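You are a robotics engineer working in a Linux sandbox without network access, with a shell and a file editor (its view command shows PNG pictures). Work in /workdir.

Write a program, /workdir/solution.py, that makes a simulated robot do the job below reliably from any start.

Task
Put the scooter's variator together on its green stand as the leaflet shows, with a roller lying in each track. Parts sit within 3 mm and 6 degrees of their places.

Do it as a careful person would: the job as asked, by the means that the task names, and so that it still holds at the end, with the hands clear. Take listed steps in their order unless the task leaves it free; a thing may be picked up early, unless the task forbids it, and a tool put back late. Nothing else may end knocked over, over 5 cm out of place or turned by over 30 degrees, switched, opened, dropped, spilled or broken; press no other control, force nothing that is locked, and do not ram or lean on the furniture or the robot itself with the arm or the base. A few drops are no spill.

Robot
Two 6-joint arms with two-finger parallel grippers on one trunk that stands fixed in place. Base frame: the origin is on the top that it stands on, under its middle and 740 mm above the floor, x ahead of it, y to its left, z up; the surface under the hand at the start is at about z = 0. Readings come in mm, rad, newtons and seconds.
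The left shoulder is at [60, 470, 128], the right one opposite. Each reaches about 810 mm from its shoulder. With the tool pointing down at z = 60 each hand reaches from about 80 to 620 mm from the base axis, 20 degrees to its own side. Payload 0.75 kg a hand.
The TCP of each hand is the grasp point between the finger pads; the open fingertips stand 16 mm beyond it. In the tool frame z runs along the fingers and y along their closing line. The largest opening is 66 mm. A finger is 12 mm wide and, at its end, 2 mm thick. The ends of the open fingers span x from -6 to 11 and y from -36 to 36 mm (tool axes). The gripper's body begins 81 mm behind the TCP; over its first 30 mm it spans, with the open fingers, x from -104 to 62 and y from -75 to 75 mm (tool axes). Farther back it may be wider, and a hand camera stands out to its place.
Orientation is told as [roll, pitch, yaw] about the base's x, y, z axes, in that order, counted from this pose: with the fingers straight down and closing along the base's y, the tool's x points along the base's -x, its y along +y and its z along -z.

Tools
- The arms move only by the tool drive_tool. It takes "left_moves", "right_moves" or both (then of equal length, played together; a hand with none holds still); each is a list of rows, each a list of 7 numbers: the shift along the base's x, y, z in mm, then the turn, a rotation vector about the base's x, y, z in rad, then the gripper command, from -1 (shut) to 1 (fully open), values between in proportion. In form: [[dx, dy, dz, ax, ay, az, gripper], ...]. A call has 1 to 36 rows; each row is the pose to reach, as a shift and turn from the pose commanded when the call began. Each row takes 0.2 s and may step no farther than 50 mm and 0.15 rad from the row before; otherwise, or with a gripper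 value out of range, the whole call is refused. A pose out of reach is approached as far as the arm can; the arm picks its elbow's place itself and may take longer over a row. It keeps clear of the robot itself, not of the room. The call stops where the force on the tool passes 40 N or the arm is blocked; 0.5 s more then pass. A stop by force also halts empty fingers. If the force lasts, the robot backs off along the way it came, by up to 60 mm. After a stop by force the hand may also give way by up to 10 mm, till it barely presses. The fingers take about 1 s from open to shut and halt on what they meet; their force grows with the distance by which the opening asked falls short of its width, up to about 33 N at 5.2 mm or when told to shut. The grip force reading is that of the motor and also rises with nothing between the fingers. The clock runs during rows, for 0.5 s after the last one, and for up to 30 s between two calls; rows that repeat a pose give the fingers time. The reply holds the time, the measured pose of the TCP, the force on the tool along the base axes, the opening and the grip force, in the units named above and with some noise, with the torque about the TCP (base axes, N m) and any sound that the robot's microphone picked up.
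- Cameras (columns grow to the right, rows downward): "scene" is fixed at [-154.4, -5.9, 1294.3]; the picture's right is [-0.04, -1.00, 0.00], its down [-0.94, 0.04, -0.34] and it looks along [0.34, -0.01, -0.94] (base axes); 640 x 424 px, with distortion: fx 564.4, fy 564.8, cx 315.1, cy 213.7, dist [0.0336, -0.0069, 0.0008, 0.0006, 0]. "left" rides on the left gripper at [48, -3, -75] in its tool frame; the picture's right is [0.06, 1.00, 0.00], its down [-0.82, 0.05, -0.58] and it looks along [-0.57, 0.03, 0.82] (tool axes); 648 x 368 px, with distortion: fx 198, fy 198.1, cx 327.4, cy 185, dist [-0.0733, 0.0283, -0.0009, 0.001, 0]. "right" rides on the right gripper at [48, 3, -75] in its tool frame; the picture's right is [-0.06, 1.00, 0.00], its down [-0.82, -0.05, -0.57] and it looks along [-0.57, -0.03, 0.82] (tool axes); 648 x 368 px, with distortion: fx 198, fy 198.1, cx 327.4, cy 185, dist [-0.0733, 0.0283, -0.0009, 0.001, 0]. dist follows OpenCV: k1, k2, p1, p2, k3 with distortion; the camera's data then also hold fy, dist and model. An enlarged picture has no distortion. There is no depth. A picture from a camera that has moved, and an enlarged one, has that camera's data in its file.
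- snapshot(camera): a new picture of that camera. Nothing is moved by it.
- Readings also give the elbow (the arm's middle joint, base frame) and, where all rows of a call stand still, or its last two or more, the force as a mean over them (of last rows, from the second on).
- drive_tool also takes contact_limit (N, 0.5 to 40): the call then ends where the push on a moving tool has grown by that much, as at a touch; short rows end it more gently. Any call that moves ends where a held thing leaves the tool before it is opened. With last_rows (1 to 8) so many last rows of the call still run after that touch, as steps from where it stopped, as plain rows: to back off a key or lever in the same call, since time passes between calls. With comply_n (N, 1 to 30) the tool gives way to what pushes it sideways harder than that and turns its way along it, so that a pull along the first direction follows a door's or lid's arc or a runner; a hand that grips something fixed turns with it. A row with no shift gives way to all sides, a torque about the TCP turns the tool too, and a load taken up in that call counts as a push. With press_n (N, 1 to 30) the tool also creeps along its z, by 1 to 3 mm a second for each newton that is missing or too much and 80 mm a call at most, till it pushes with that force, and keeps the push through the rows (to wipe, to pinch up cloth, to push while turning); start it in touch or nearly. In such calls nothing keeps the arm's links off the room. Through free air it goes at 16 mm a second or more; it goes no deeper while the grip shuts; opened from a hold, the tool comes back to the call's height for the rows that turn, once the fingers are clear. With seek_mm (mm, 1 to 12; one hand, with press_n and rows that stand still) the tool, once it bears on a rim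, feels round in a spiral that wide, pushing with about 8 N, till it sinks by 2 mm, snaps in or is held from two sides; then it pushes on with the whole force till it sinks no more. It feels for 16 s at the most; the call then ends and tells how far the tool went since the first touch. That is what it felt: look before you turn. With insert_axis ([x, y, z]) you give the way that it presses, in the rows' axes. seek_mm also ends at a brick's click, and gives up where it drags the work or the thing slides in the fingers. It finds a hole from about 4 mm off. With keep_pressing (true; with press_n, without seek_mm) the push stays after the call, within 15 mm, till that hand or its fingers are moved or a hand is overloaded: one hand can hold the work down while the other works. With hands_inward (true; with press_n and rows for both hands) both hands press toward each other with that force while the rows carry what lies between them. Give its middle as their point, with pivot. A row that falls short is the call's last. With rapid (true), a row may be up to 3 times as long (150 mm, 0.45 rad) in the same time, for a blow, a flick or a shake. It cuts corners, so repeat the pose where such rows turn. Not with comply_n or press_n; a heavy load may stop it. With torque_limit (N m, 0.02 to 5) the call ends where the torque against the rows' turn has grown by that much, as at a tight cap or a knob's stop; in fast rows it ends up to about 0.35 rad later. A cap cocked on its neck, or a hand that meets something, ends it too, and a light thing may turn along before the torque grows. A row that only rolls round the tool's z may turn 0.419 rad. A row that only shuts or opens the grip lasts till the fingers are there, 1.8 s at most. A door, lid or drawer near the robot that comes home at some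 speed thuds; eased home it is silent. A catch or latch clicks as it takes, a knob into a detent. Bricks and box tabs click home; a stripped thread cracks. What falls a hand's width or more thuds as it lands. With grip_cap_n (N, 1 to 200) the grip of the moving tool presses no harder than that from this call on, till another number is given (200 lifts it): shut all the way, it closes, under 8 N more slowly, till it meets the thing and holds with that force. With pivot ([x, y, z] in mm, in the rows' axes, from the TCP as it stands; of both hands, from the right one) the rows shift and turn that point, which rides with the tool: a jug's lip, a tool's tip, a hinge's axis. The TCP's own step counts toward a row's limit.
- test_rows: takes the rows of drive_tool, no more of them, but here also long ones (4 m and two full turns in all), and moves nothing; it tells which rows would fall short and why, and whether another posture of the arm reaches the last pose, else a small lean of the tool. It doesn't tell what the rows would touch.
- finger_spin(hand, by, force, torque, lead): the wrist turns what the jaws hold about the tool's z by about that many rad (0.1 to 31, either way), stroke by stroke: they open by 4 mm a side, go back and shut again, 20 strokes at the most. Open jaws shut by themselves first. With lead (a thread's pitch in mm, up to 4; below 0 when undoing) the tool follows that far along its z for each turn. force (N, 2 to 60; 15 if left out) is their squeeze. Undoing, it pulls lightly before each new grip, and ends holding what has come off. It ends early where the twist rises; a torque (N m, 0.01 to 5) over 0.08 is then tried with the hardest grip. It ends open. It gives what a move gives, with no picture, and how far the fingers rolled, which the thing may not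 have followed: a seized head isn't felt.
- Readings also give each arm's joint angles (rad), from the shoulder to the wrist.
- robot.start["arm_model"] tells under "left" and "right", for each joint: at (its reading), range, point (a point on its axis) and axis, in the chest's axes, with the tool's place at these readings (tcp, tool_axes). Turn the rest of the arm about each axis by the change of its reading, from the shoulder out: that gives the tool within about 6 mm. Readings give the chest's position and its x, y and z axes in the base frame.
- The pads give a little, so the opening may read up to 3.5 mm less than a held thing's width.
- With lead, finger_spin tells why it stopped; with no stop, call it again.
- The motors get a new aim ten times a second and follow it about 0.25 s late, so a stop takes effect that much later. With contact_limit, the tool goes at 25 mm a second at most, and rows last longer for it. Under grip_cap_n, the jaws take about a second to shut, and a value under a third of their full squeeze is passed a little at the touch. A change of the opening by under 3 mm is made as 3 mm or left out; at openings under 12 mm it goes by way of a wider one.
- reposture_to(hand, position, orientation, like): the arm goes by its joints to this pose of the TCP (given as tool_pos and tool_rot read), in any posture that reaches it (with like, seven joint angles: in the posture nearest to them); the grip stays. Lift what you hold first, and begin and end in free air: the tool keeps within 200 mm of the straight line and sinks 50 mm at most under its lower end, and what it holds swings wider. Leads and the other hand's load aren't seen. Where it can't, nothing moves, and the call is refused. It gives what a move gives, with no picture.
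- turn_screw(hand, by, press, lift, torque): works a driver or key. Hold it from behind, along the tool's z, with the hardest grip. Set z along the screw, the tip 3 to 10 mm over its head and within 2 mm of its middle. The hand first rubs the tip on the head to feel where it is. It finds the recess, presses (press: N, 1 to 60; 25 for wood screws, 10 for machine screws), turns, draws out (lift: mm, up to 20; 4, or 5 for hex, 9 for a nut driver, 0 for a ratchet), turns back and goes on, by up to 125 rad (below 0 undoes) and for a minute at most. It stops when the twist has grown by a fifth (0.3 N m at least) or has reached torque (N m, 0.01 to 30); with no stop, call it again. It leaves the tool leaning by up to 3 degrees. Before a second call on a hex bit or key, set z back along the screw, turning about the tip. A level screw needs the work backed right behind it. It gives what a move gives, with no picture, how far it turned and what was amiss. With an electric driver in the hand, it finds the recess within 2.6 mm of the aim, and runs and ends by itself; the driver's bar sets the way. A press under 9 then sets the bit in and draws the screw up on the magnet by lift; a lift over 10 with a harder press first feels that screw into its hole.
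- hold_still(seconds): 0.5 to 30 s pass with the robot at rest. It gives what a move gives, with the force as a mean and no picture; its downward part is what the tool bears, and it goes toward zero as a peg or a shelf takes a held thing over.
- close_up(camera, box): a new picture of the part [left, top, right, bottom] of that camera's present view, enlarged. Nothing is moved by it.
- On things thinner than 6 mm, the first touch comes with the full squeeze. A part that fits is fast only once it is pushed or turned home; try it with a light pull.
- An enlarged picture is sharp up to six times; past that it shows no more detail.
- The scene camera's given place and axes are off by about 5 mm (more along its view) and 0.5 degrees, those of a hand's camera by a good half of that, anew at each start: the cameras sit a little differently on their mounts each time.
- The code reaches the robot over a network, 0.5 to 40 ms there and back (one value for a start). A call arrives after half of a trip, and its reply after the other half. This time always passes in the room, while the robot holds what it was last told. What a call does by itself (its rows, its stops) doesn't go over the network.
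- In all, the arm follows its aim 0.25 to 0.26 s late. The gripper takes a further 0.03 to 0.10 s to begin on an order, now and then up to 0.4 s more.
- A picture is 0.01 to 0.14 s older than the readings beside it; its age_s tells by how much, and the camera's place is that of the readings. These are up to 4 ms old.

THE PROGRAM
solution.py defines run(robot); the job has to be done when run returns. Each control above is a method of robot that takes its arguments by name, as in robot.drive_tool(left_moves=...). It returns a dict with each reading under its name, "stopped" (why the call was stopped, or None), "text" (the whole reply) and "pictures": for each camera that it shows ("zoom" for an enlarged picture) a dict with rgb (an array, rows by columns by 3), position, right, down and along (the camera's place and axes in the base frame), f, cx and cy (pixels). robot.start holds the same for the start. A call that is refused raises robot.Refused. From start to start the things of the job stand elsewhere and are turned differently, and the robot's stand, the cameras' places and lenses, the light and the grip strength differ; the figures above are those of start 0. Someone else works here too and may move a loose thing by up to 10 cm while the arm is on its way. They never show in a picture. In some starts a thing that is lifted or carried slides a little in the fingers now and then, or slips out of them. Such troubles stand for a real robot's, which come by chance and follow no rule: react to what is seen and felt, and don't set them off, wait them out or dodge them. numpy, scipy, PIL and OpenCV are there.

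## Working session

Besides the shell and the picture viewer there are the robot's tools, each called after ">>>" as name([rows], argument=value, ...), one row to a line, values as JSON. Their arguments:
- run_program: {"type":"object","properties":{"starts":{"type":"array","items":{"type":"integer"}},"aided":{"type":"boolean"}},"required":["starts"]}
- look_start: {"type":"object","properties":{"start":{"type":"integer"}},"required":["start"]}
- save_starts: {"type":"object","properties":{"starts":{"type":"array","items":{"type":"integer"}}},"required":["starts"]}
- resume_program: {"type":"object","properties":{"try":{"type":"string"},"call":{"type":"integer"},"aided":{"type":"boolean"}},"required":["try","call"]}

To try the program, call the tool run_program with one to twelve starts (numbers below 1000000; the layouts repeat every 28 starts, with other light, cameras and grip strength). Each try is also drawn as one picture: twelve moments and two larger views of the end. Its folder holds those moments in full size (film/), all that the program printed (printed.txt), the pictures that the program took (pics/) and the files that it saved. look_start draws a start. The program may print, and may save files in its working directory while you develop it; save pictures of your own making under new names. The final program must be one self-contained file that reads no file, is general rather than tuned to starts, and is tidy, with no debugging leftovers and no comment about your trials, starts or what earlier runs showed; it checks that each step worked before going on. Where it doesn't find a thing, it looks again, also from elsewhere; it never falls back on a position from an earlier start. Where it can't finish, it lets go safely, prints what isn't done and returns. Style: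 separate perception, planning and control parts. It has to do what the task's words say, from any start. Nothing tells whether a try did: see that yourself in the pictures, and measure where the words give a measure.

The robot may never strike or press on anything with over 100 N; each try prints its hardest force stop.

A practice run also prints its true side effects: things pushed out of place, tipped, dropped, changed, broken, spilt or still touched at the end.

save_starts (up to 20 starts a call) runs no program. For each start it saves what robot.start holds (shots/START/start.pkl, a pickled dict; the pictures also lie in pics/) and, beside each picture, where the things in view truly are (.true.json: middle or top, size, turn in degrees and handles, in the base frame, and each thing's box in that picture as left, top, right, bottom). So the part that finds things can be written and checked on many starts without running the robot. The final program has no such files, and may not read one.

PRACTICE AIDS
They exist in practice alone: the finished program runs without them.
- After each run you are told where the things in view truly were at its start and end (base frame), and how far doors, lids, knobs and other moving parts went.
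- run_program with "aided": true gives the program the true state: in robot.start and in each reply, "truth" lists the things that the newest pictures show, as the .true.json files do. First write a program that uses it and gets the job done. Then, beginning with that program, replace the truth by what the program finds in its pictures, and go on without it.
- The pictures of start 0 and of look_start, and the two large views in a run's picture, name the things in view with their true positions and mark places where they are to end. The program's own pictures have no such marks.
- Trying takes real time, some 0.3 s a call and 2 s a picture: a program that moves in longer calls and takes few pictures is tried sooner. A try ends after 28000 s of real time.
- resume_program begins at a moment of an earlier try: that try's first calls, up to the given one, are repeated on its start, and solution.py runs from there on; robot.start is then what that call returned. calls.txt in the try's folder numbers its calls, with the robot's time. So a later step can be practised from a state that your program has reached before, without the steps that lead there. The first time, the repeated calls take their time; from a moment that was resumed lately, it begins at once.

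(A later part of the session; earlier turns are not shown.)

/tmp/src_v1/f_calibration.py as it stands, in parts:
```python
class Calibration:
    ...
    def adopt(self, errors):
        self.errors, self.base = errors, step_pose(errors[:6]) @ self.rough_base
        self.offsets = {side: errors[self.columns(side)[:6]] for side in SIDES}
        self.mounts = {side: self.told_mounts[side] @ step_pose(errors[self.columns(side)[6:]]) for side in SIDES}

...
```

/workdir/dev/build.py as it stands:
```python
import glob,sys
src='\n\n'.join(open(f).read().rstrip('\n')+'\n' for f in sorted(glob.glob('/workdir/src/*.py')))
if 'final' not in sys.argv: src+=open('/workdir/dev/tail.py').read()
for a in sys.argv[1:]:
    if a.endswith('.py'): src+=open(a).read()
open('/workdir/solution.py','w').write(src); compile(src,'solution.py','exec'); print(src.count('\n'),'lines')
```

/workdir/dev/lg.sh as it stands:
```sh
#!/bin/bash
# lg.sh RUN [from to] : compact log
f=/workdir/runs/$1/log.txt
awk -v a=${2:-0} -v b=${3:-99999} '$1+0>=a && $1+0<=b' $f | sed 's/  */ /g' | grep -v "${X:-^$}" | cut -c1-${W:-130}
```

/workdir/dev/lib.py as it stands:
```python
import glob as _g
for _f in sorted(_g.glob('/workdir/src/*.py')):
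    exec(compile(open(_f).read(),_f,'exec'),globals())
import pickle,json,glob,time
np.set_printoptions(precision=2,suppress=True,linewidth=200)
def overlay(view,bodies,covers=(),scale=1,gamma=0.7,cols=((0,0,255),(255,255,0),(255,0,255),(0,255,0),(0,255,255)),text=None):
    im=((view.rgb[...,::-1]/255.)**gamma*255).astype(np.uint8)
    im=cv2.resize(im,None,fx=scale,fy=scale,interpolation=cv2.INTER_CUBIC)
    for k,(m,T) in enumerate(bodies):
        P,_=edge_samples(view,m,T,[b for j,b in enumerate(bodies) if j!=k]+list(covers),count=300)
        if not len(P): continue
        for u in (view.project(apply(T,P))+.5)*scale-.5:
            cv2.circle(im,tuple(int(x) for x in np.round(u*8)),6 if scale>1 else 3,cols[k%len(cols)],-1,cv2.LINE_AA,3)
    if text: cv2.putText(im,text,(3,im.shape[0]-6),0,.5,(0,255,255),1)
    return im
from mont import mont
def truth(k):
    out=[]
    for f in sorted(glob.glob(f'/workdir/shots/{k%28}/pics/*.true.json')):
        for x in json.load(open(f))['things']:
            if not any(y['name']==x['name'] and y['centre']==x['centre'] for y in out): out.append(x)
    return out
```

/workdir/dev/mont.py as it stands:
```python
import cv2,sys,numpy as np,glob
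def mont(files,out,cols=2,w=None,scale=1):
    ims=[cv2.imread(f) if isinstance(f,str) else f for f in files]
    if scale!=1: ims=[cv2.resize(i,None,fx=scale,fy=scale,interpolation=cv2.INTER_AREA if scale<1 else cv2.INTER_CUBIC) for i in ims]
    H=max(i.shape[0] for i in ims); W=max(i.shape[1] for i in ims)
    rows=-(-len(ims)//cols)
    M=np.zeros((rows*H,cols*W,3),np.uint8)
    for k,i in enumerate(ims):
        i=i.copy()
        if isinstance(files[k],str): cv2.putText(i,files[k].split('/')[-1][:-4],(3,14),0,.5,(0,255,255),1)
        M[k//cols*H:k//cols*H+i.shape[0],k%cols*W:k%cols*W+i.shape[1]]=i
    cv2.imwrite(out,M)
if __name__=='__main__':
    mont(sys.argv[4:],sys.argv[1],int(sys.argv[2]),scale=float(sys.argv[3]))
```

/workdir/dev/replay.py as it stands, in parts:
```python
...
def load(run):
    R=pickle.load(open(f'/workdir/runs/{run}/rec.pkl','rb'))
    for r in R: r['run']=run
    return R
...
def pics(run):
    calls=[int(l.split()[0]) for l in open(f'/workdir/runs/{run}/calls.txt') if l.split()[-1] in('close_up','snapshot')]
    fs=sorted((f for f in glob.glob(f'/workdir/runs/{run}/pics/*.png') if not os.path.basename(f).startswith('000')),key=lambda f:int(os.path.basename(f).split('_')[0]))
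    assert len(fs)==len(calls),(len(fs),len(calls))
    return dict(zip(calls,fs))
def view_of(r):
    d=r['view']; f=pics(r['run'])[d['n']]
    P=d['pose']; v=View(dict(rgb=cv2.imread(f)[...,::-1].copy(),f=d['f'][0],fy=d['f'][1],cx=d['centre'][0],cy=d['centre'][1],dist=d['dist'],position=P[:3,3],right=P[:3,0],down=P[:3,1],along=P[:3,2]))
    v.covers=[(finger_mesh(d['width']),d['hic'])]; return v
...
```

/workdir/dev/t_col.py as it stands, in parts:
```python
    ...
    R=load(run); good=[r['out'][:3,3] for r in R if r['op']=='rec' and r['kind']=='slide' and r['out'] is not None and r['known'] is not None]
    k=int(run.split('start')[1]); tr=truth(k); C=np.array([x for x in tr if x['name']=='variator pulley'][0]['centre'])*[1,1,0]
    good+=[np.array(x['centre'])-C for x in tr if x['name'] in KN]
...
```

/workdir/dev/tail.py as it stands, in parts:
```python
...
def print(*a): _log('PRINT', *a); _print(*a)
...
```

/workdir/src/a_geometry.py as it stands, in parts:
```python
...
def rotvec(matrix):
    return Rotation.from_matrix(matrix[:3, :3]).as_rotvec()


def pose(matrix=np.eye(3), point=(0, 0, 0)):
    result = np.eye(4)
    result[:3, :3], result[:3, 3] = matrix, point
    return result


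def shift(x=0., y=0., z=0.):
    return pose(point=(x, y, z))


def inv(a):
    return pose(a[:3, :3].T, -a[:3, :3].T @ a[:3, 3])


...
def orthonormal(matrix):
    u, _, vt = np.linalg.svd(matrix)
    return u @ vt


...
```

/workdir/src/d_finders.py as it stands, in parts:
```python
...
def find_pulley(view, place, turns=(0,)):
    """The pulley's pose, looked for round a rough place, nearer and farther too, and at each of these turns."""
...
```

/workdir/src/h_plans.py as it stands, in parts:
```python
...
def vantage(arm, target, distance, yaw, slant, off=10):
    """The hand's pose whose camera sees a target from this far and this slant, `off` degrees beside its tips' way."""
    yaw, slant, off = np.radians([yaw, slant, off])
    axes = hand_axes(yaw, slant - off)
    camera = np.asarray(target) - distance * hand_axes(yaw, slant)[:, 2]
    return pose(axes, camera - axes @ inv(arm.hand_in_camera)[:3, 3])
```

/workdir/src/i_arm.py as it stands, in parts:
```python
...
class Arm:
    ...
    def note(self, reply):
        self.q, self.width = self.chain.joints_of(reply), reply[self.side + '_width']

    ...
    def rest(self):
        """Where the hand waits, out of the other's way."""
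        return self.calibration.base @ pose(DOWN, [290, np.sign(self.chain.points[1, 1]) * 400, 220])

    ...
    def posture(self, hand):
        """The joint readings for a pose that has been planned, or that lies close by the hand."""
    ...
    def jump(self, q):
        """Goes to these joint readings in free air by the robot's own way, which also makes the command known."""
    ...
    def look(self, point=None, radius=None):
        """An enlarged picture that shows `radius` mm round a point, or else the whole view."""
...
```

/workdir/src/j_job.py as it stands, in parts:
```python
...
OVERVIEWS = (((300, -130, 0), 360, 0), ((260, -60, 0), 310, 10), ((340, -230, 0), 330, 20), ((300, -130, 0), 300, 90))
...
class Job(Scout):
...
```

View /tmp/a.png

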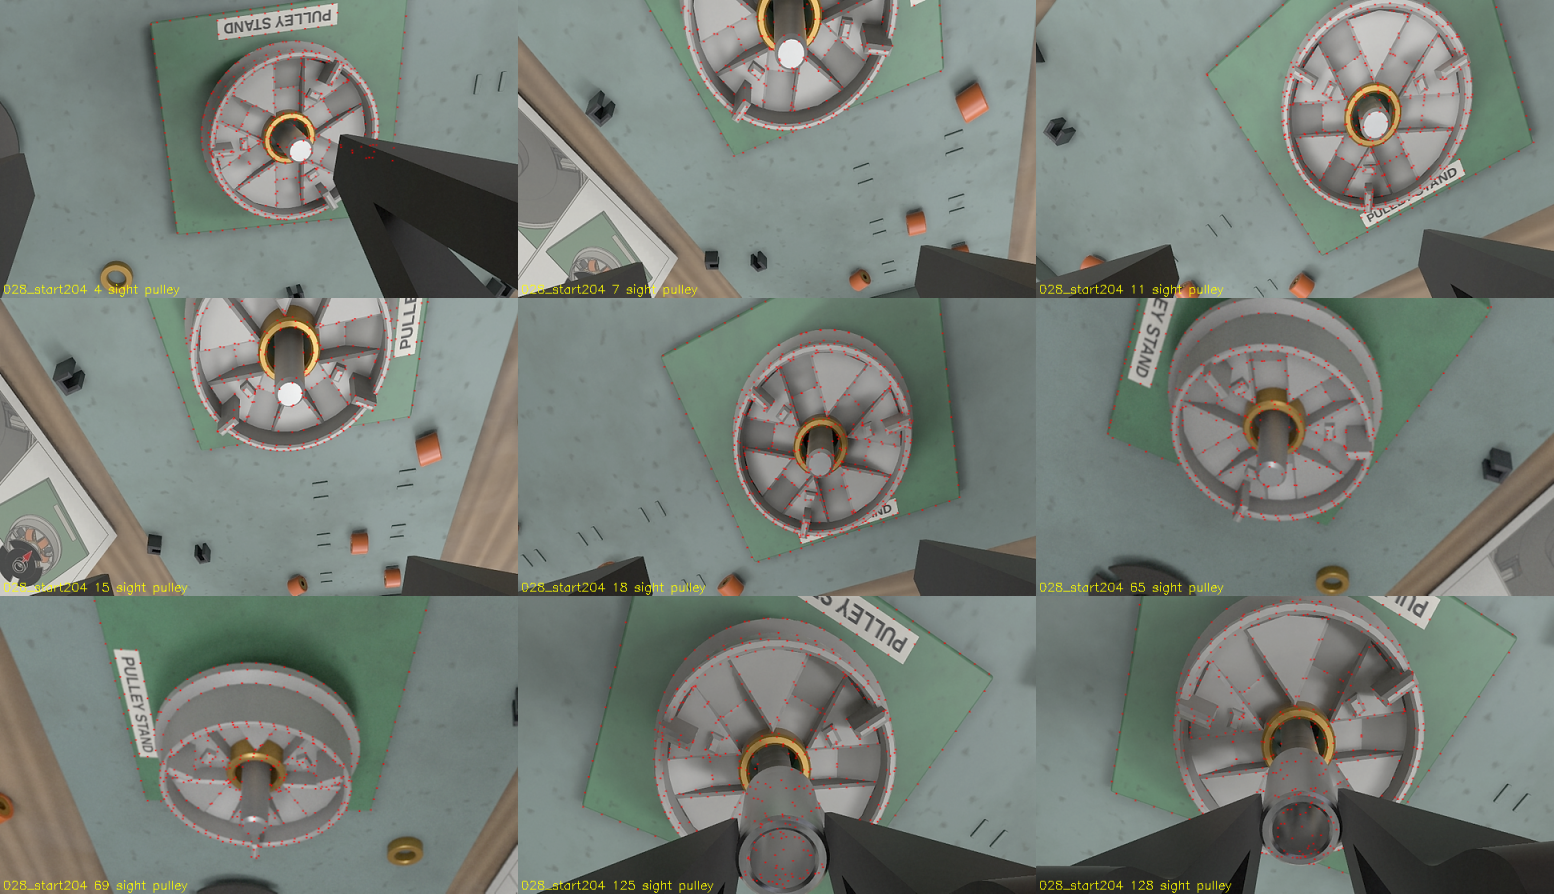

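```bash
cd /workdir/dev && cat > t_p2.py <<'E'
from replay import *
for run in sorted(os.listdir('/workdir/runs')):
    if run[:3] not in sys.argv[1:]: continue
    k=int(run.split('start')[1]); C=np.array([x for x in truth(k) if x['name']=='variator pulley'][0]['centre'])*[1,1,0]
    R=[r for r in load(run) if r['op']=='sight'][:3]; s=''; P=pics(run)
    for r in R:
        j=json.load(open(P[r['view']['n']].replace('.png','.json')))
        read=shift(*-C)@pose(orthonormal(np.array([j[k] for k in('right','down','along')]).T),j['position'])
        true=inv(r['out'])@r['view']['pose']
        s+=' | %4.0f %4.0f %4.0f  %4.1f %4.1f %4.1f'%(*(true[:3,3]-read[:3,3]),*np.degrees(rotvec(true@inv(read))))
    print(run,s,open(f'/workdir/runs/{run}/calls.txt').read().split('\n')[1][:8])
E
OMP_NUM_THREADS=1 python t_p2.py 023 027 028; python - <<'E'
import pickle
E
ls ../runs/028_start204/film | head -3
```

```text
023_start134  |    2  -12    8   3.4  3.9  2.7 |    1   -5    2   3.0  2.6  0.2 |    2   -5   -1   2.8  3.8  0.5 2 2.3 s 
023_start135  |    5    1   -5  -2.3 -1.0  1.7 |    6    0   -4  -2.4 -1.6  2.8 |    3    3   -3  -2.6 -1.1  2.5 2 2.3 s 
023_start136  |    1   -1   -1   1.6  0.1 -1.1 |   -2    3   -2   0.6 -0.3 -1.3 |   -3    3   -1   0.4 -0.8 -1.0 2 2.2 s 
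023_start141  |    4   -8    7   2.3  3.0 -1.3 |    0   -2    3   2.3  2.7 -2.7 |    0   -2    1   1.4  2.5 -2.7 2 2.9 s 
023_start146  |    6    1    3  -2.1  0.2 -1.7 |    4    2    3  -1.3  0.5 -0.9 |   -2    5    3  -1.9 -0.3 -1.3 2 2.6 s 
023_start149  |    5    1   -1  -0.6  1.4 -0.3 |    1   -0   -1   0.2  1.5 -0.6 |   -2   -2   -4  -0.6  1.7 -0.5 2 2.4 s 
023_start152  |   -2   -3    6   1.6  0.3  0.9 |   -1   -1    3   1.1  0.7  0.1 |   -1    0    2   1.0  1.4  0.5 2 2.7 s 
023_start156  |    4    4   -5  -1.2 -1.5 -2.5 |    0    5   -2  -1.6 -0.5 -1.4 |   -3    3   -2  -1.8 -1.5 -1.5 2 2.3 s 
023_start158  |    5   -1    2   0.9 -0.3  1.1 |    1    2    2   0.0 -1.2  0.8 |   -2    4    3   0.1 -0.8  1.2 2 2.6 s 
023_start160  |   -5    6    0  -2.7 -3.4 -3.3 |   -3    1    2  -2.2 -2.3 -0.9 |   -1    4    6  -2.5 -3.6 -1.4 2 2.5 s 
027_start202  |    6    3    0  -2.2  0.2 -2.1 |    2    1    1  -1.2  0.7 -1.3 |   -1    1    0  -1.8 -0.3 -1.6 2 2.4 s 
027_start204  |  -24  -21  -12   1.2  1.0 -1.0 2 2.8 s 
027_start205  |    2    1    3  -0.4  1.4 -0.5 |    1   -3    1   0.2  1.8 -1.0 |    2   -2   -0  -0.7  1.6 -1.0 2 2.6 s 
027_start207  |    6   -7    7   1.0  1.4 -2.1 |   -1   -1    4   1.1  1.9 -2.5 |   -1   -2    3   0.1  1.5 -2.7 2 2.3 s 
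027_start208  |   -2   -6    0   2.0  0.7  0.8 |    1    0   -2   1.3  1.3  0.2 |   -1    2   -3   0.7  1.7  0.4 2 2.9 s 
027_start211  |   -3   -3    2   5.0  1.5  1.8 |   -3    4   -1   4.4  0.0  0.3 |   -6    4   -4   4.5  1.3  1.1 2 2.3 s 
027_start212  |    2    1   -3  -1.3 -1.5 -2.2 |    1    2   -1  -1.6 -0.7 -1.2 |   -1    4   -1  -1.8 -1.6 -1.3 2 2.3 s 
027_start213  |    2    4   -4  -2.4 -2.4 -1.3 |   -1    3   -1  -3.0 -1.5  0.4 |   -1    0    1  -2.6 -2.3  0.1 2 2.4 s 
027_start216  |    1    8   -2  -2.4 -4.0 -3.4 |   -0    7    1  -2.1 -2.1 -1.0 |   -5    5    3  -2.8 -3.4 -1.7 2 2.5 s 
027_start218  |   10  -12    7   3.7  3.8  2.5 |    3    1    4   3.1  2.4  0.1 |   -2   -1   -2   2.7  3.9  0.5 2 2.3 s 
027_start219  |    4    2   -1  -2.4 -0.6  2.1 |    5   -1   -2  -3.1 -1.4  3.2 |    5    3    0  -3.0 -1.7  2.9 2 2.4 s 
027_start220  |   -0   -0    1   1.4 -0.3 -0.9 |   -4    1   -1   0.7 -0.7 -1.0 |   -3    1   -0   0.6 -0.7 -0.7 2 2.3 s 
028_start204  |   -8   -2  -29  -1.6  3.7 -3.4 |  -17  -17  -17   4.7 -3.0 -3.9 |  -15   -5   -5   6.7 -0.3 -3.3 2 2.8 s 
028_start221  |    3   -3    2  -1.0  0.8 -1.1 |    3   -1    0  -0.9  1.7 -1.3 |    1   -3   -1  -1.6  1.2 -1.4 2 2.4 s 
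028_start222  |    4    3   -3  -1.5 -2.4  3.0 |    4    5    1  -2.4 -4.0  4.3 |   -2   13    2  -1.9 -3.4  4.5 2 2.4 s 
028_start223  |    2   -1   -1  -3.4 -0.5  0.5 |    6   -5   -2  -3.0 -0.2  1.3 |    7   -4   -0  -3.5 -0.3  1.1 2 2.3 s 
028_start224  |    2    9    8  -0.3  0.3 -3.6 |   -7   -1    5   0.9  1.2 -3.4 |   -1   -6    6   0.3  0.2 -3.4 2 2.2 s 
028_start225  |    5   -5    7   2.4  2.4 -1.3 |   -3    1    3   2.7  2.6 -2.7 |   -4   -4    1   1.7  2.5 -2.8 2 2.5 s 
028_start226  |    1    3    1  -1.1 -0.1  0.4 |   -1    1    0  -1.7  0.3  0.7 |   -0   -2    0  -2.2  0.1  0.6 2 2.5 s 
028_start227  |    7   -7    5  -0.6  0.3  1.7 |    6   -2    4  -1.4 -0.4  1.9 |    3    4    4  -1.5 -0.1  1.9 2 2.7 s 
028_start228  |    5   -2   12   0.8  3.5 -2.0 |   -0   -8    6   2.4  3.8 -2.9 |    5   -7    5   0.7  3.6 -3.1 2 3.0 s 
028_start229  |    1    1    6  -0.6  0.1  0.1 |   -2   -5    4  -0.4 -0.5  0.3 |    4   -2    5  -0.6 -0.3  0.4 2 2.2 s 
028_start231  |   -1    0    5   1.5 -0.1 -3.7 |   -6    0    3   2.1  0.7 -4.0 |   -4   -4    4   2.1  0.2 -4.0 2 2.4 s 
028_start233  |    2    0   -0  -0.6  1.2 -0.2 |    1   -2   -2   0.3  1.3 -0.7 |    0   -2   -3  -0.2  1.7 -0.4 2 2.6 s 
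00_0s.png
01_23s.png
02_46s.png
```

```bash
cd /workdir && cat > solution.py <<'E'
import numpy as np
def run(robot):
    s = robot.start
    print({k: s[k] for k in ('right_tool_pos', 'right_tool_rot', 'right_force', 'right_moment', 'right_joint angles', 'right_elbow')}, s['text'][:300])
    for k in range(3):
        r = robot.snapshot(camera='right'); p = r['pictures']['right']
        print(p['position'], p['along'], p.get('age_s'))
        r = robot.hold_still(seconds=0.5)
        print(r['right_tool_pos'], r['right_force'], r['right_moment'], r['right_joint angles'])
    robot.snapshot(camera='scene')
E
```

```text
(no output)
```

>>> resume_program(try="028_start204", call=2)

```text
start 204: the program ran to its end; ended at 6 s after 7 calls; force stops 0; side effects: none; picture: runs/029_start204/film.png
truly, at the start (base frame, mm): pulley boss middle [170.0, 24.0, 19.0], turned 159.0 degrees; roller weight middle [75.0, -36.0, 9.0], turned -2.0 degrees; roller weight middle [284.0, 115.0, 18.0], turned -94.0 degrees; roller weight middle [250.0, 175.0, 18.0], turned -90.0 degrees; roller weight middle [150.0, -185.0, 9.0], turned 125.0 degrees; roller weight middle [240.0, 23.0, 18.0], turned -71.0 degrees; roller weight middle [345.0, 172.0, 18.0], turned 120.0 degrees; slide piece middle [458.0, -68.0, 17.0], turned -169.0 degrees; slide piece middle [468.0, 86.0, 17.0], turned 157.0 degrees; slide piece middle [428.0, 106.0, 17.0], turned -83.0 degrees; ramp plate middle [310.0, -295.0, 23.0], turned -90.0 degrees; thrust collar middle [428.0, -206.0, 13.0], turned -176.0 degrees; variator pulley middle [325.0, -80.0, 47.0], turned -90.0 degrees; variator job board middle [340.0, -80.0, 15.0], turned -90.0 degrees; leaflet middle [603.0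, -128.0, 133.0], turned -89.0 degrees
truly, at the end (base frame, mm): pulley boss middle [170.0, 24.0, 19.0], turned 159.0 degrees; roller weight middle [75.0, -36.0, 9.0], turned -2.0 degrees; roller weight middle [284.0, 115.0, 18.0], turned -94.0 degrees; roller weight middle [250.0, 175.0, 18.0], turned -90.0 degrees; roller weight middle [150.0, -185.0, 9.0], turned 125.0 degrees; roller weight middle [240.0, 23.0, 18.0], turned -71.0 degrees; roller weight middle [345.0, 172.0, 18.0], turned 120.0 degrees; slide piece middle [458.0, -68.0, 17.0], turned -169.0 degrees; slide piece middle [468.0, 86.0, 17.0], turned 157.0 degrees; slide piece middle [428.0, 106.0, 17.0], turned -83.0 degrees; ramp plate middle [310.0, -295.0, 23.0], turned -90.0 degrees; thrust collar middle [428.0, -206.0, 13.0], turned -176.0 degrees; variator pulley middle [325.0, -80.0, 47.0], turned -90.0 degrees; variator job board middle [340.0, -80.0, 15.0], turned -90.0 degrees; leaflet middle [603.0, -128.0, 133.0], turned -89.0 degrees
{'right_tool_pos': [309.8, -131.2, 279.9], 'right_tool_rot': [0.007, 0.077, -0.002], 'right_force': [0.3, 1.5, 0.6], 'right_moment': [0.01, -0.1, -0.15], 'right_joint angles': [0.906, 0.279, 0.0, 1.025, 0.068, 1.88, 0.925], 'right_elbow': [146.1, -359.9, 400.0]} time_s: 2.8
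left_tool_pos: [296.5, 398.8, 234.3]
left_tool_rot: [0.0, 0.0, 0.0]
left_force: [4.1, -2.1, 2.1]
left_moment: [0.01, -0.01, 0.07]
left_width: 65.9
left_gripper_force: 0.1
left_joint angles: [0.291, -0.37, 0.0, 1.925, 0.0, 1.588, 0.291]
left_elbow: [8.9, 485.0, 428.9]
right_tool_pos: [309
[ 266.9 -129.1  358.7] [ 0.5093 -0.0303 -0.86  ] 0.043
[307.6, -134.0, 279.6] [-6.2, -6.5, -5.1] [0.01, -0.11, -0.11] [0.904, 0.272, 0.0, 1.037, 0.068, 1.887, 0.925]
[ 265.3 -131.   358.5] [ 0.5033 -0.0379 -0.8632] 0.046
[308.0, -133.6, 281.4] [-4.3, -5.8, -4.5] [0.09, -0.14, -0.11] [0.904, 0.272, 0.0, 1.03, 0.068, 1.887, 0.925]
[ 265.7 -130.8  360.1] [ 0.5064 -0.0338 -0.8616] 0.049
[308.1, -133.6, 281.5] [-5.7, -6.2, -4.9] [0.05, -0.11, -0.07] [0.904, 0.274, 0.0, 1.03, 0.068, 1.887, 0.925]
```

```bash
cd /workdir/dev && ls ../runs/029_start204/pics/*.png; python - <<'E'
import glob,cv2
from mont import mont
fs=sorted(glob.glob('/workdir/runs/029_start204/pics/*right.png'))[-3:]+[sorted(glob.glob('/workdir/runs/028_start204/pics/*right.png'))[1]]
print(fs)
mont([cv2.imread(f) for f in fs],'/tmp/a.png',2,scale=1)
E
```

```text
../runs/029_start204/pics/003_right.png
../runs/029_start204/pics/005_right.png
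../runs/029_start204/pics/007_right.png
../runs/029_start204/pics/010_scene.png
['/workdir/runs/029_start204/pics/003_right.png', '/workdir/runs/029_start204/pics/005_right.png', '/workdir/runs/029_start204/pics/007_right.png', '/workdir/runs/028_start204/pics/003_right.png']
```

View /tmp/a.png

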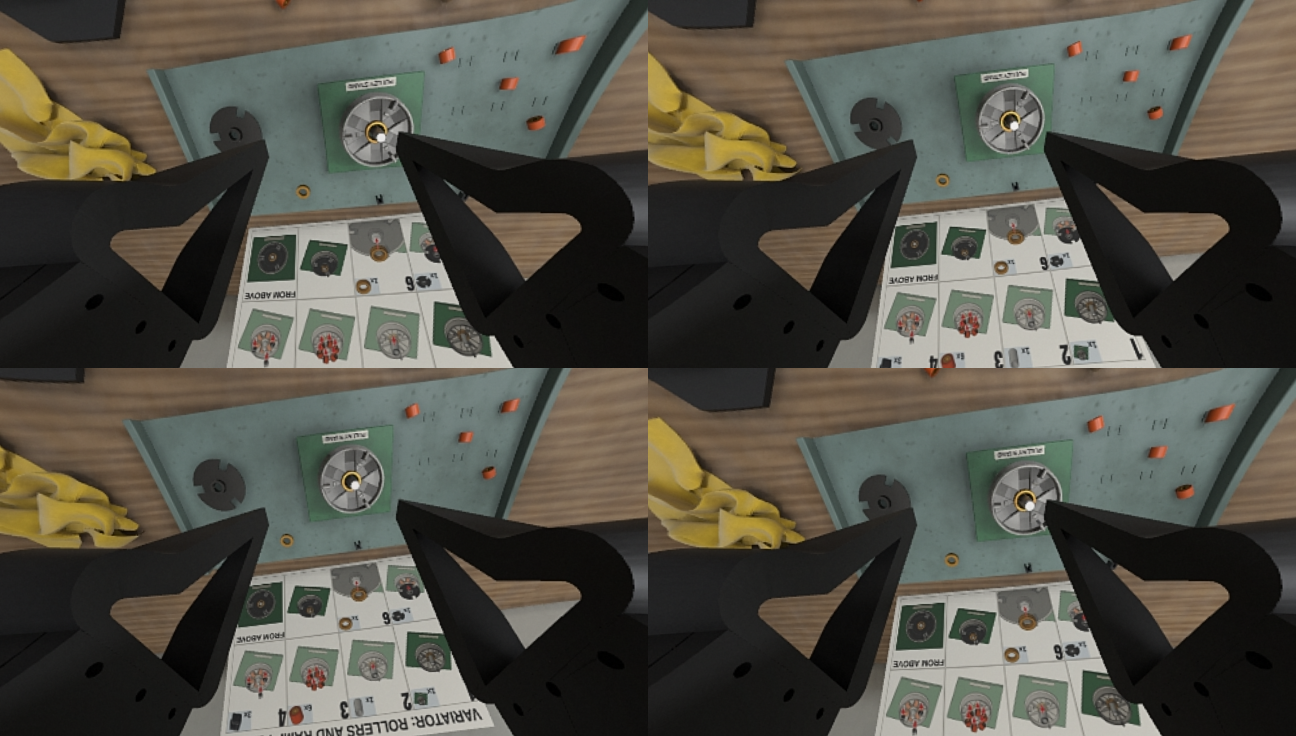

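```bash
cd /workdir && cat > /tmp/x_drift.py <<'E'

def run(robot):
    job = Job(robot); right, left = job.arms; C = np.array([325, -80, 0.]); job.calibration.rough_base = shift(*-C); job.calibration.adopt(np.zeros(30))
    def measure(tag):
        v = right.look(45 * Z, 110); f = find_pulley(v, np.eye(4)); f = max(f, find_pulley(v, f.pose), key=lambda f: f.score); true = inv(f.pose) @ v.pose
        r = robot.hold_still(seconds=0.5); right.note(r)
        print(tag, r['time_s'], '%.2f' % f.score, (true - v.pose)[:3, 3].round(0), np.degrees(rotvec(true @ inv(v.pose))).round(1), right.q.round(3), r['right_force'])
    print(robot.start['left_tool_pos'], robot.start['right_tool_pos'])
    measure('start')
    left.jump(left.posture(left.rest())); measure('left')
    for t, d, y in OVERVIEWS[:1] + OVERVIEWS[2:3] + OVERVIEWS[:1]:
        right.jump(right.posture(vantage(right, t - C, d, y, 5)))
        for k in range(5): measure('ov')
E
python dev/build.py final /tmp/x_drift.py
```

```text
2003 lines
```

>>> resume_program(try="028_start204", call=0)

```text
refused: call: 1 to 290 in that try
```

>>> resume_program(try="028_start204", call=1)

```text
start 204: the program crashed; ended at 1 s after 0 calls; force stops 0; side effects: none; picture: runs/030_start204/film.png
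truly, at the start (base frame, mm): pulley boss middle [170.0, 24.0, 19.0], turned 159.0 degrees; roller weight middle [75.0, -36.0, 9.0], turned -2.0 degrees; roller weight middle [284.0, 115.0, 18.0], turned -94.0 degrees; roller weight middle [250.0, 175.0, 18.0], turned -90.0 degrees; roller weight middle [150.0, -185.0, 9.0], turned 125.0 degrees; roller weight middle [240.0, 23.0, 18.0], turned -71.0 degrees; roller weight middle [345.0, 172.0, 18.0], turned 120.0 degrees; slide piece middle [458.0, -68.0, 17.0], turned -169.0 degrees; slide piece middle [468.0, 86.0, 17.0], turned 157.0 degrees; slide piece middle [428.0, 106.0, 17.0], turned -83.0 degrees; ramp plate middle [310.0, -295.0, 23.0], turned -90.0 degrees; thrust collar middle [428.0, -206.0, 13.0], turned -176.0 degrees; variator pulley middle [325.0, -80.0, 47.0], turned -90.0 degrees; variator job board middle [340.0, -80.0, 15.0], turned -90.0 degrees; leaflet middle [603.0, -128.0, 133.0], turned -89.0 degrees
truly, at the end (base frame, mm): pulley boss middle [170.0, 24.0, 19.0], turned 159.0 degrees; roller weight middle [75.0, -36.0, 9.0], turned -2.0 degrees; roller weight middle [284.0, 115.0, 18.0], turned -94.0 degrees; roller weight middle [250.0, 175.0, 18.0], turned -90.0 degrees; roller weight middle [150.0, -185.0, 9.0], turned 125.0 degrees; roller weight middle [240.0, 23.0, 18.0], turned -71.0 degrees; roller weight middle [345.0, 172.0, 18.0], turned 120.0 degrees; slide piece middle [458.0, -68.0, 17.0], turned -169.0 degrees; slide piece middle [468.0, 86.0, 17.0], turned 157.0 degrees; slide piece middle [428.0, 106.0, 17.0], turned -83.0 degrees; ramp plate middle [310.0, -295.0, 23.0], turned -90.0 degrees; thrust collar middle [428.0, -206.0, 13.0], turned -176.0 degrees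; variator pulley middle [325.0, -80.0, 47.0], turned -90.0 degrees; variator job board middle [340.0, -80.0, 15.0], turned -90.0 degrees; leaflet middle [603.0, -128.0, 133.0], turned -89.0 degrees
Traceback (most recent call last):
  File "solution.py", line 1993, in run
    job = Job(robot); right, left = job.arms; C = np.array([325, -80, 0.]); job.calibration.rough_base = shift(*-C); job.calibration.adopt(np.zeros(30))
  File "solution.py", line 1597, in __init__
    self.robot, self.calibration, self.scene = robot, Calibration(robot.start), Scene()
                                                      ~~~~~~~~~~~^^^^^^^^^^^^^
  File "solution.py", line 910, in __init__
    self.told_mounts = {side: inv(chain.forward(chain.joints_of(start))) @ View(start['pictures'][side]).pose
                                                                                ~~~~~~~~~~~~~~~~~^^^^^^
KeyError: 'right'
```

```bash
cd /workdir && sed -i "s/^    job = Job(robot); right/    robot.start['pictures'] = {s: robot.snapshot(camera=s)['pictures'][s] for s in SIDES}\n    job = Job(robot); right/; s/^    left.jump(left.posture(left.rest())); measure('left')/    for k in range(3): measure('wait')/" /tmp/x_drift.py && python dev/build.py final /tmp/x_drift.py
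```

```text
2004 lines
```

>>> resume_program(try="028_start204", call=1)

```text
start 204: the program ran to its end; ended at 32 s after 43 calls; force stops 0; side effects: none; picture: runs/031_start204/film.png
truly, at the start (base frame, mm): pulley boss middle [170.0, 24.0, 19.0], turned 159.0 degrees; roller weight middle [75.0, -36.0, 9.0], turned -2.0 degrees; roller weight middle [284.0, 115.0, 18.0], turned -94.0 degrees; roller weight middle [250.0, 175.0, 18.0], turned -90.0 degrees; roller weight middle [150.0, -185.0, 9.0], turned 125.0 degrees; roller weight middle [240.0, 23.0, 18.0], turned -71.0 degrees; roller weight middle [345.0, 172.0, 18.0], turned 120.0 degrees; slide piece middle [458.0, -68.0, 17.0], turned -169.0 degrees; slide piece middle [468.0, 86.0, 17.0], turned 157.0 degrees; slide piece middle [428.0, 106.0, 17.0], turned -83.0 degrees; ramp plate middle [310.0, -295.0, 23.0], turned -90.0 degrees; thrust collar middle [428.0, -206.0, 13.0], turned -176.0 degrees; variator pulley middle [325.0, -80.0, 47.0], turned -90.0 degrees; variator job board middle [340.0, -80.0, 15.0], turned -90.0 degrees; leaflet middle [603.0, -128.0, 133.0], turned -89.0 degrees
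truly, at the end (base frame, mm): pulley boss middle [170.0, 24.0, 19.0], turned 159.0 degrees; roller weight middle [75.0, -36.0, 9.0], turned -2.0 degrees; roller weight middle [284.0, 115.0, 18.0], turned -94.0 degrees; roller weight middle [250.0, 175.0, 18.0], turned -90.0 degrees; roller weight middle [150.0, -185.0, 9.0], turned 125.0 degrees; roller weight middle [240.0, 23.0, 18.0], turned -71.0 degrees; roller weight middle [345.0, 172.0, 18.0], turned 120.0 degrees; slide piece middle [458.0, -68.0, 17.0], turned -169.0 degrees; slide piece middle [468.0, 86.0, 17.0], turned 157.0 degrees; slide piece middle [428.0, 106.0, 17.0], turned -83.0 degrees; ramp plate middle [310.0, -295.0, 23.0], turned -90.0 degrees; thrust collar middle [428.0, -206.0, 13.0], turned -176.0 degrees; variator pulley middle [325.0, -80.0, 47.0], turned -90.0 degrees; variator job board middle [340.0, -80.0, 15.0], turned -90.0 degrees; leaflet middle [603.0, -128.0, 133.0], turned -89.0 degrees
[297.2, 398.6, 234.5] [351.8, -33.3, 213.4]
start 2.7 0.67 [-4. -3.  3.] [ 4.2  0.2 -2.5] [9.810e-01 8.480e-01 2.710e-01 2.000e-03 2.069e+00 9.720e-01] [2.2, 3.6, -0.5]
wait 4.1 0.67 [-5. -2.  3.] [ 4.2 -0.2 -2.7] [9.810e-01 8.480e-01 2.700e-01 2.000e-03 2.069e+00 9.720e-01] [2.5, 2.8, 0.4]
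wait 5.5 0.67 [-3. -3.  3.] [ 4.2  0.3 -2.5] [9.81e-01 8.47e-01 2.71e-01 2.00e-03 2.07e+00 9.72e-01] [2.6, 3.6, 0.0]
wait 6.9 0.66 [-3. -2.  3.] [ 4.2  0.2 -2.5] [9.820e-01 8.470e-01 2.710e-01 2.000e-03 2.069e+00 9.720e-01] [2.0, 4.5, -0.4]
ov 10.0 0.71 [ -8.  -2. -27.] [-1.6  3.6 -3.5] [0.904 0.275 1.024 0.07  1.89  0.923] [-6.6, -6.6, -5.6]
ov 11.5 0.69 [-0.  5.  5.] [ 3.   0.4 -3.2] [0.904 0.276 1.023 0.07  1.89  0.923] [-6.5, -7.6, -5.8]
ov 12.9 0.70 [-0.  5.  5.] [ 3.   0.4 -3.2] [0.904 0.276 1.022 0.07  1.89  0.923] [-5.8, -6.7, -5.1]
ov 14.3 0.69 [-0.  5.  5.] [ 3.   0.4 -3.1] [0.904 0.276 1.021 0.07  1.891 0.923] [-6.1, -6.0, -5.4]
ov 15.7 0.70 [-1.  6.  5.] [ 3.   0.3 -3.2] [0.904 0.276 1.021 0.07  1.89  0.923] [-4.8, -4.9, -3.8]
ov 18.2 0.74 [-3.  5.  3.] [ 3.5 -1.4 -3.4] [0.68  0.142 1.328 0.026 1.759 0.337] [6.5, 6.4, 3.5]
ov 19.6 0.73 [-3.  5.  3.] [ 3.5 -1.3 -3.4] [0.679 0.141 1.329 0.026 1.759 0.337] [6.7, 5.3, 3.3]
ov 21.0 0.74 [-3.  5.  2.] [ 3.4 -1.3 -3.4] [0.679 0.141 1.329 0.026 1.759 0.337] [6.2, 5.9, 2.3]
ov 22.4 0.73 [-3.  5.  2.] [ 3.5 -1.2 -3.4] [0.679 0.141 1.33  0.026 1.759 0.337] [5.5, 4.9, 1.5]
ov 23.8 0.73 [-3.  5.  2.] [ 3.5 -1.2 -3.4] [0.679 0.14  1.33  0.026 1.759 0.337] [5.1, 4.2, 1.9]
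ov 26.4 0.69 [-0.  5.  5.] [ 3.1  0.3 -3.2] [0.895 0.275 1.023 0.073 1.892 0.909] [-4.9, -8.0, -6.3]
ov 27.8 0.69 [-0.  5.  5.] [ 3.1  0.4 -3.2] [0.895 0.276 1.021 0.073 1.892 0.909] [-4.5, -7.4, -4.6]
ov 29.2 0.69 [-1.  5.  5.] [ 3.1  0.4 -3.2] [0.895 0.276 1.021 0.073 1.892 0.909] [-4.4, -6.2, -4.9]
ov 30.6 0.69 [-0.  5.  5.] [ 3.1  0.4 -3.2] [0.895 0.277 1.02  0.073 1.892 0.909] [-4.3, -6.4, -4.2]
ov 32.0 0.69 [-1.  5.  5.] [ 3.1  0.4 -3.2] [0.895 0.277 1.019 0.073 1.893 0.909] [-4.9, -5.4, -3.9]
```

```bash
cd /workdir && grep -h " sight .* True" runs/02[0-8]_*/log.txt | sed 's/.*left \[//; s/\]//' | awk '{print int(sqrt($1*$1+$2*$2+$3*$3)*2)/2}' | sort -n | uniq -c | tr '\n' ' '; echo;  grep -h " sight .* True" runs/02[0-8]_*/log.txt | awk '{print substr($6,1,3)}' | sort | uniq -c | tr '\n' ' '; echo; n=$(grep -m1 "not where it was" runs/028_start221/log.txt | awk '{print $1}'); X="trim\|grip\|rec .*None" W=140 dev/lg.sh 028_start221 0 9999 | grep "rec \|Setback" | head -30
```

```text
    349 0      14 0.5       1 5.5       1 12.5       1 36 
      1 0.4       3 0.5      65 0.6     204 0.7      93 0.8 
 21 16 rec roller (10,272,14) -> (15.3,267.9,17.4) z(-0.4,0.9,0.0) yaw 107 fit 0.61 366 col 0.97
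 22 16 rec roller (-210,101,14) -> (-218.3,103.2,9.2) z(0.0,1.0,-0.1) yaw -92 fit 0.57 312 col 0.86
 23 16 rec roller (-211,-2,14) -> (-210.6,0.5,8.2) z(-0.9,0.4,0.0) yaw 158 fit 0.66 345 col 0.91
 24 16 rec roller (-172,123,14) -> (-173.1,128.8,4.4) z(-0.7,0.7,0.1) yaw 141 fit 0.72 364 col 0.89
 25 16 rec roller (-110,8,14) -> (-103.0,10.4,18.3) z(0.7,0.7,-0.1) yaw -129 fit 0.59 294 col 0.76
 28 16 rec slide (86,227,14) -> (83.2,224.1,16.1) z(-0.0,-0.0,1.0) yaw -82 fit 0.72 265 col 0.93
 29 16 rec slide (138,10,14) -> (136.3,9.5,16.1) z(-0.0,-0.0,1.0) yaw -130 fit 0.80 301 col 0.94
 36 24 rec boss (-93,-193,20) -> (-91.9,-186.5,28.6) z(-0.0,0.0,1.0) yaw -1 fit 0.68 250 col 0.80
 39 24 rec collar (99,-137,14) -> (89.3,-137.6,12.7) z(0.0,0.0,1.0) yaw 0 fit 0.65 512 col 0.90
 44 27 rec plate (-14,-227,20) -> (-15.4,-215.9,16.9) z(-0.0,-0.0,1.0) yaw -0 fit 0.79 844 col 0.80
 66 45 rec roller (-146,287,14) -> (-145.8,288.0,7.7) z(1.0,0.2,-0.0) yaw -173 fit 0.56 363 col 0.98
 67 45 rec slide (53,378,14) -> (53.4,379.7,7.0) z(-0.0,-0.0,1.0) yaw -18 fit 0.83 297 col 0.61
 95 94 PRINT Setback: a roller is not where it was
102 99 rec roller (-152,269,14) -> (-147.9,289.7,9.3) z(1.0,0.0,0.0) yaw 2 fit 0.50 237 col 0.91
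224 252 rec roller (-151,269,14) -> (-147.4,289.4,9.2) z(1.0,0.0,0.0) yaw 1 fit 0.51 237 col 0.88
443 534 PRINT Setback: the right hand does not settle where it should
568 679 rec roller (-150,271,14) -> (-147.3,289.1,9.3) z(1.0,0.1,0.0) yaw 2 fit 0.52 241 col 0.90
1111 1336 PRINT Setback: no loose roller is in sight
1204 1448 PRINT Setback: no loose roller is in sight
1296 1560 PRINT Setback: no loose roller is in sight
1387 1670 PRINT Setback: no loose roller is in sight
1479 1780 PRINT Setback: no loose roller is in sight
1570 1890 PRINT Setback: no loose roller is in sight
1662 1998 PRINT Setback: no loose roller is in sight
1755 2108 PRINT Setback: no loose roller is in sight
1847 2220 PRINT Setback: no loose roller is in sight
```

```bash
cd /workdir && X="grip\|rec .*None" W=130 dev/lg.sh 028_start221 88 104;  grep "PLAN" runs/028_start221/log.txt | sed 's/  */ /g' | cut -c1-110; X="grip\|rec .*None" W=130 dev/lg.sh 028_start221 415 447
```

```text
 88 86 held@ boss d(0.2,0.0,-0.1) turn(-0.1,0.5,-0.3) w 20.1 best 0.86
 88 86 HOME boss True
 91 89 pulley (-0.0,-0.5,0.7) 0.0 0.76 614
 92 89 seat boss True (-0.1,-0.1,0.9) (-0.8,0.3,0.2) best 0.89 n 472
 93 89 PLAN roller right lean 20 open 25 cost 0.72 tips (-211,-0,11) spot False way 2
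 94 94 down (1.5,0.7,0.8) bias (0,1,-2,1,1,-2)
 95 94 hov roller (-211,0,8) -> None fit 0.02 359 col 0.00
 95 94 PRINT Setback: a roller is not where it was
102 99 rec roller (-152,269,14) -> (-147.9,289.7,9.3) z(1.0,0.0,0.0) yaw 2 fit 0.50 237 col 0.91
 69 50 PLAN boss right lean 0 open 32 cost 0.11 tips (-92,-187,40) spot False way 1
 71 54 PLAN boss right lean 0 open 32 cost 0.02 tips (-92,-187,40) spot False way 1
 93 89 PLAN roller right lean 20 open 25 cost 0.72 tips (-211,-0,11) spot False way 2
194 204 PLAN roller right lean 0 open 25 cost 0.24 tips (-103,11,21) spot False way 1
197 210 PLAN roller right lean 0 open 25 cost 0.12 tips (-106,9,21) spot False way 1
199 216 PLAN roller right lean 0 open 25 cost 0.02 tips (-105,8,22) spot False way 1
318 358 PLAN roller right lean 45 open 20 cost 2.67 tips (-213,103,8) spot (76,-203,9) way 2
322 368 PLAN roller right lean 40 open 25 cost 2.49 tips (-213,103,9) spot (76,-203,9) way 3
431 503 PLAN roller right lean 0 open 25 cost 0.17 tips (68,-204,23) spot False way 1
433 506 PLAN roller right lean 0 open 25 cost 0.06 tips (69,-205,22) spot False way 1
543 645 PLAN roller right lean -10 open 25 cost 0.40 tips (69,-205,22) spot False way 1
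545 648 PLAN roller right lean -10 open 25 cost 0.30 tips (69,-206,22) spot False way 1
662 787 PLAN roller right lean -10 open 25 cost 0.38 tips (-173,129,7) spot False way 1
665 792 PLAN roller right lean -10 open 25 cost 0.22 tips (-170,126,13) spot False way 1
781 930 PLAN roller right lean 40 open 25 cost 1.12 tips (-145,286,10) spot False way 1
784 936 PLAN roller right lean 40 open 25 cost 0.85 tips (-149,287,12) spot False way 1
894 1066 PLAN roller left lean 0 open 29 cost 0.10 tips (15,268,14) spot (-68,97,9) way 1
897 1072 PLAN roller left lean 0 open 29 cost 0.02 tips (15,264,13) spot (-68,97,9) way 1
1001 1201 PLAN roller right lean 0 open 25 cost 0.22 tips (-67,97,20) spot False way 2
1003 1206 PLAN roller right lean 0 open 25 cost 0.04 tips (-67,98,22) spot False way 1
431 503 PLAN roller right lean 0 open 25 cost 0.17 tips (68,-204,23) spot False way 1
432 506 down (-0.4,-0.8,2.8) bias (0,11,12,1,-7,-6)
433 506 hov roller (68,-204,20) -> (68.6,-205.2,19.2) z(0.5,0.9,0.0) yaw -13 fit 0.94 365 col 0.98
433 506 PLAN roller right lean 0 open 25 cost 0.06 tips (69,-205,22) spot False way 1
434 510 trim (4.62,2.77,-0.17)
435 512 down (-2.4,-1.3,1.6) bias (0,13,12,1,-7,-5)
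436 515 trim (3.67,2.90,-0.13)
437 518 trim (4.45,2.08,-0.04)
438 520 down (-3.6,-1.6,1.1) bias (0,12,12,0,-7,-3)
439 523 trim (3.91,3.08,-0.04)
440 526 trim (3.89,3.13,-0.02)
441 528 down (-2.9,-0.9,1.7) bias (0,12,12,2,-7,-3)
442 531 trim (3.61,2.50,-0.11)
443 534 down (-3.4,-2.0,2.1) bias (0,14,12,2,-7,-2)
443 534 PRINT Setback: the right hand does not settle where it should
```

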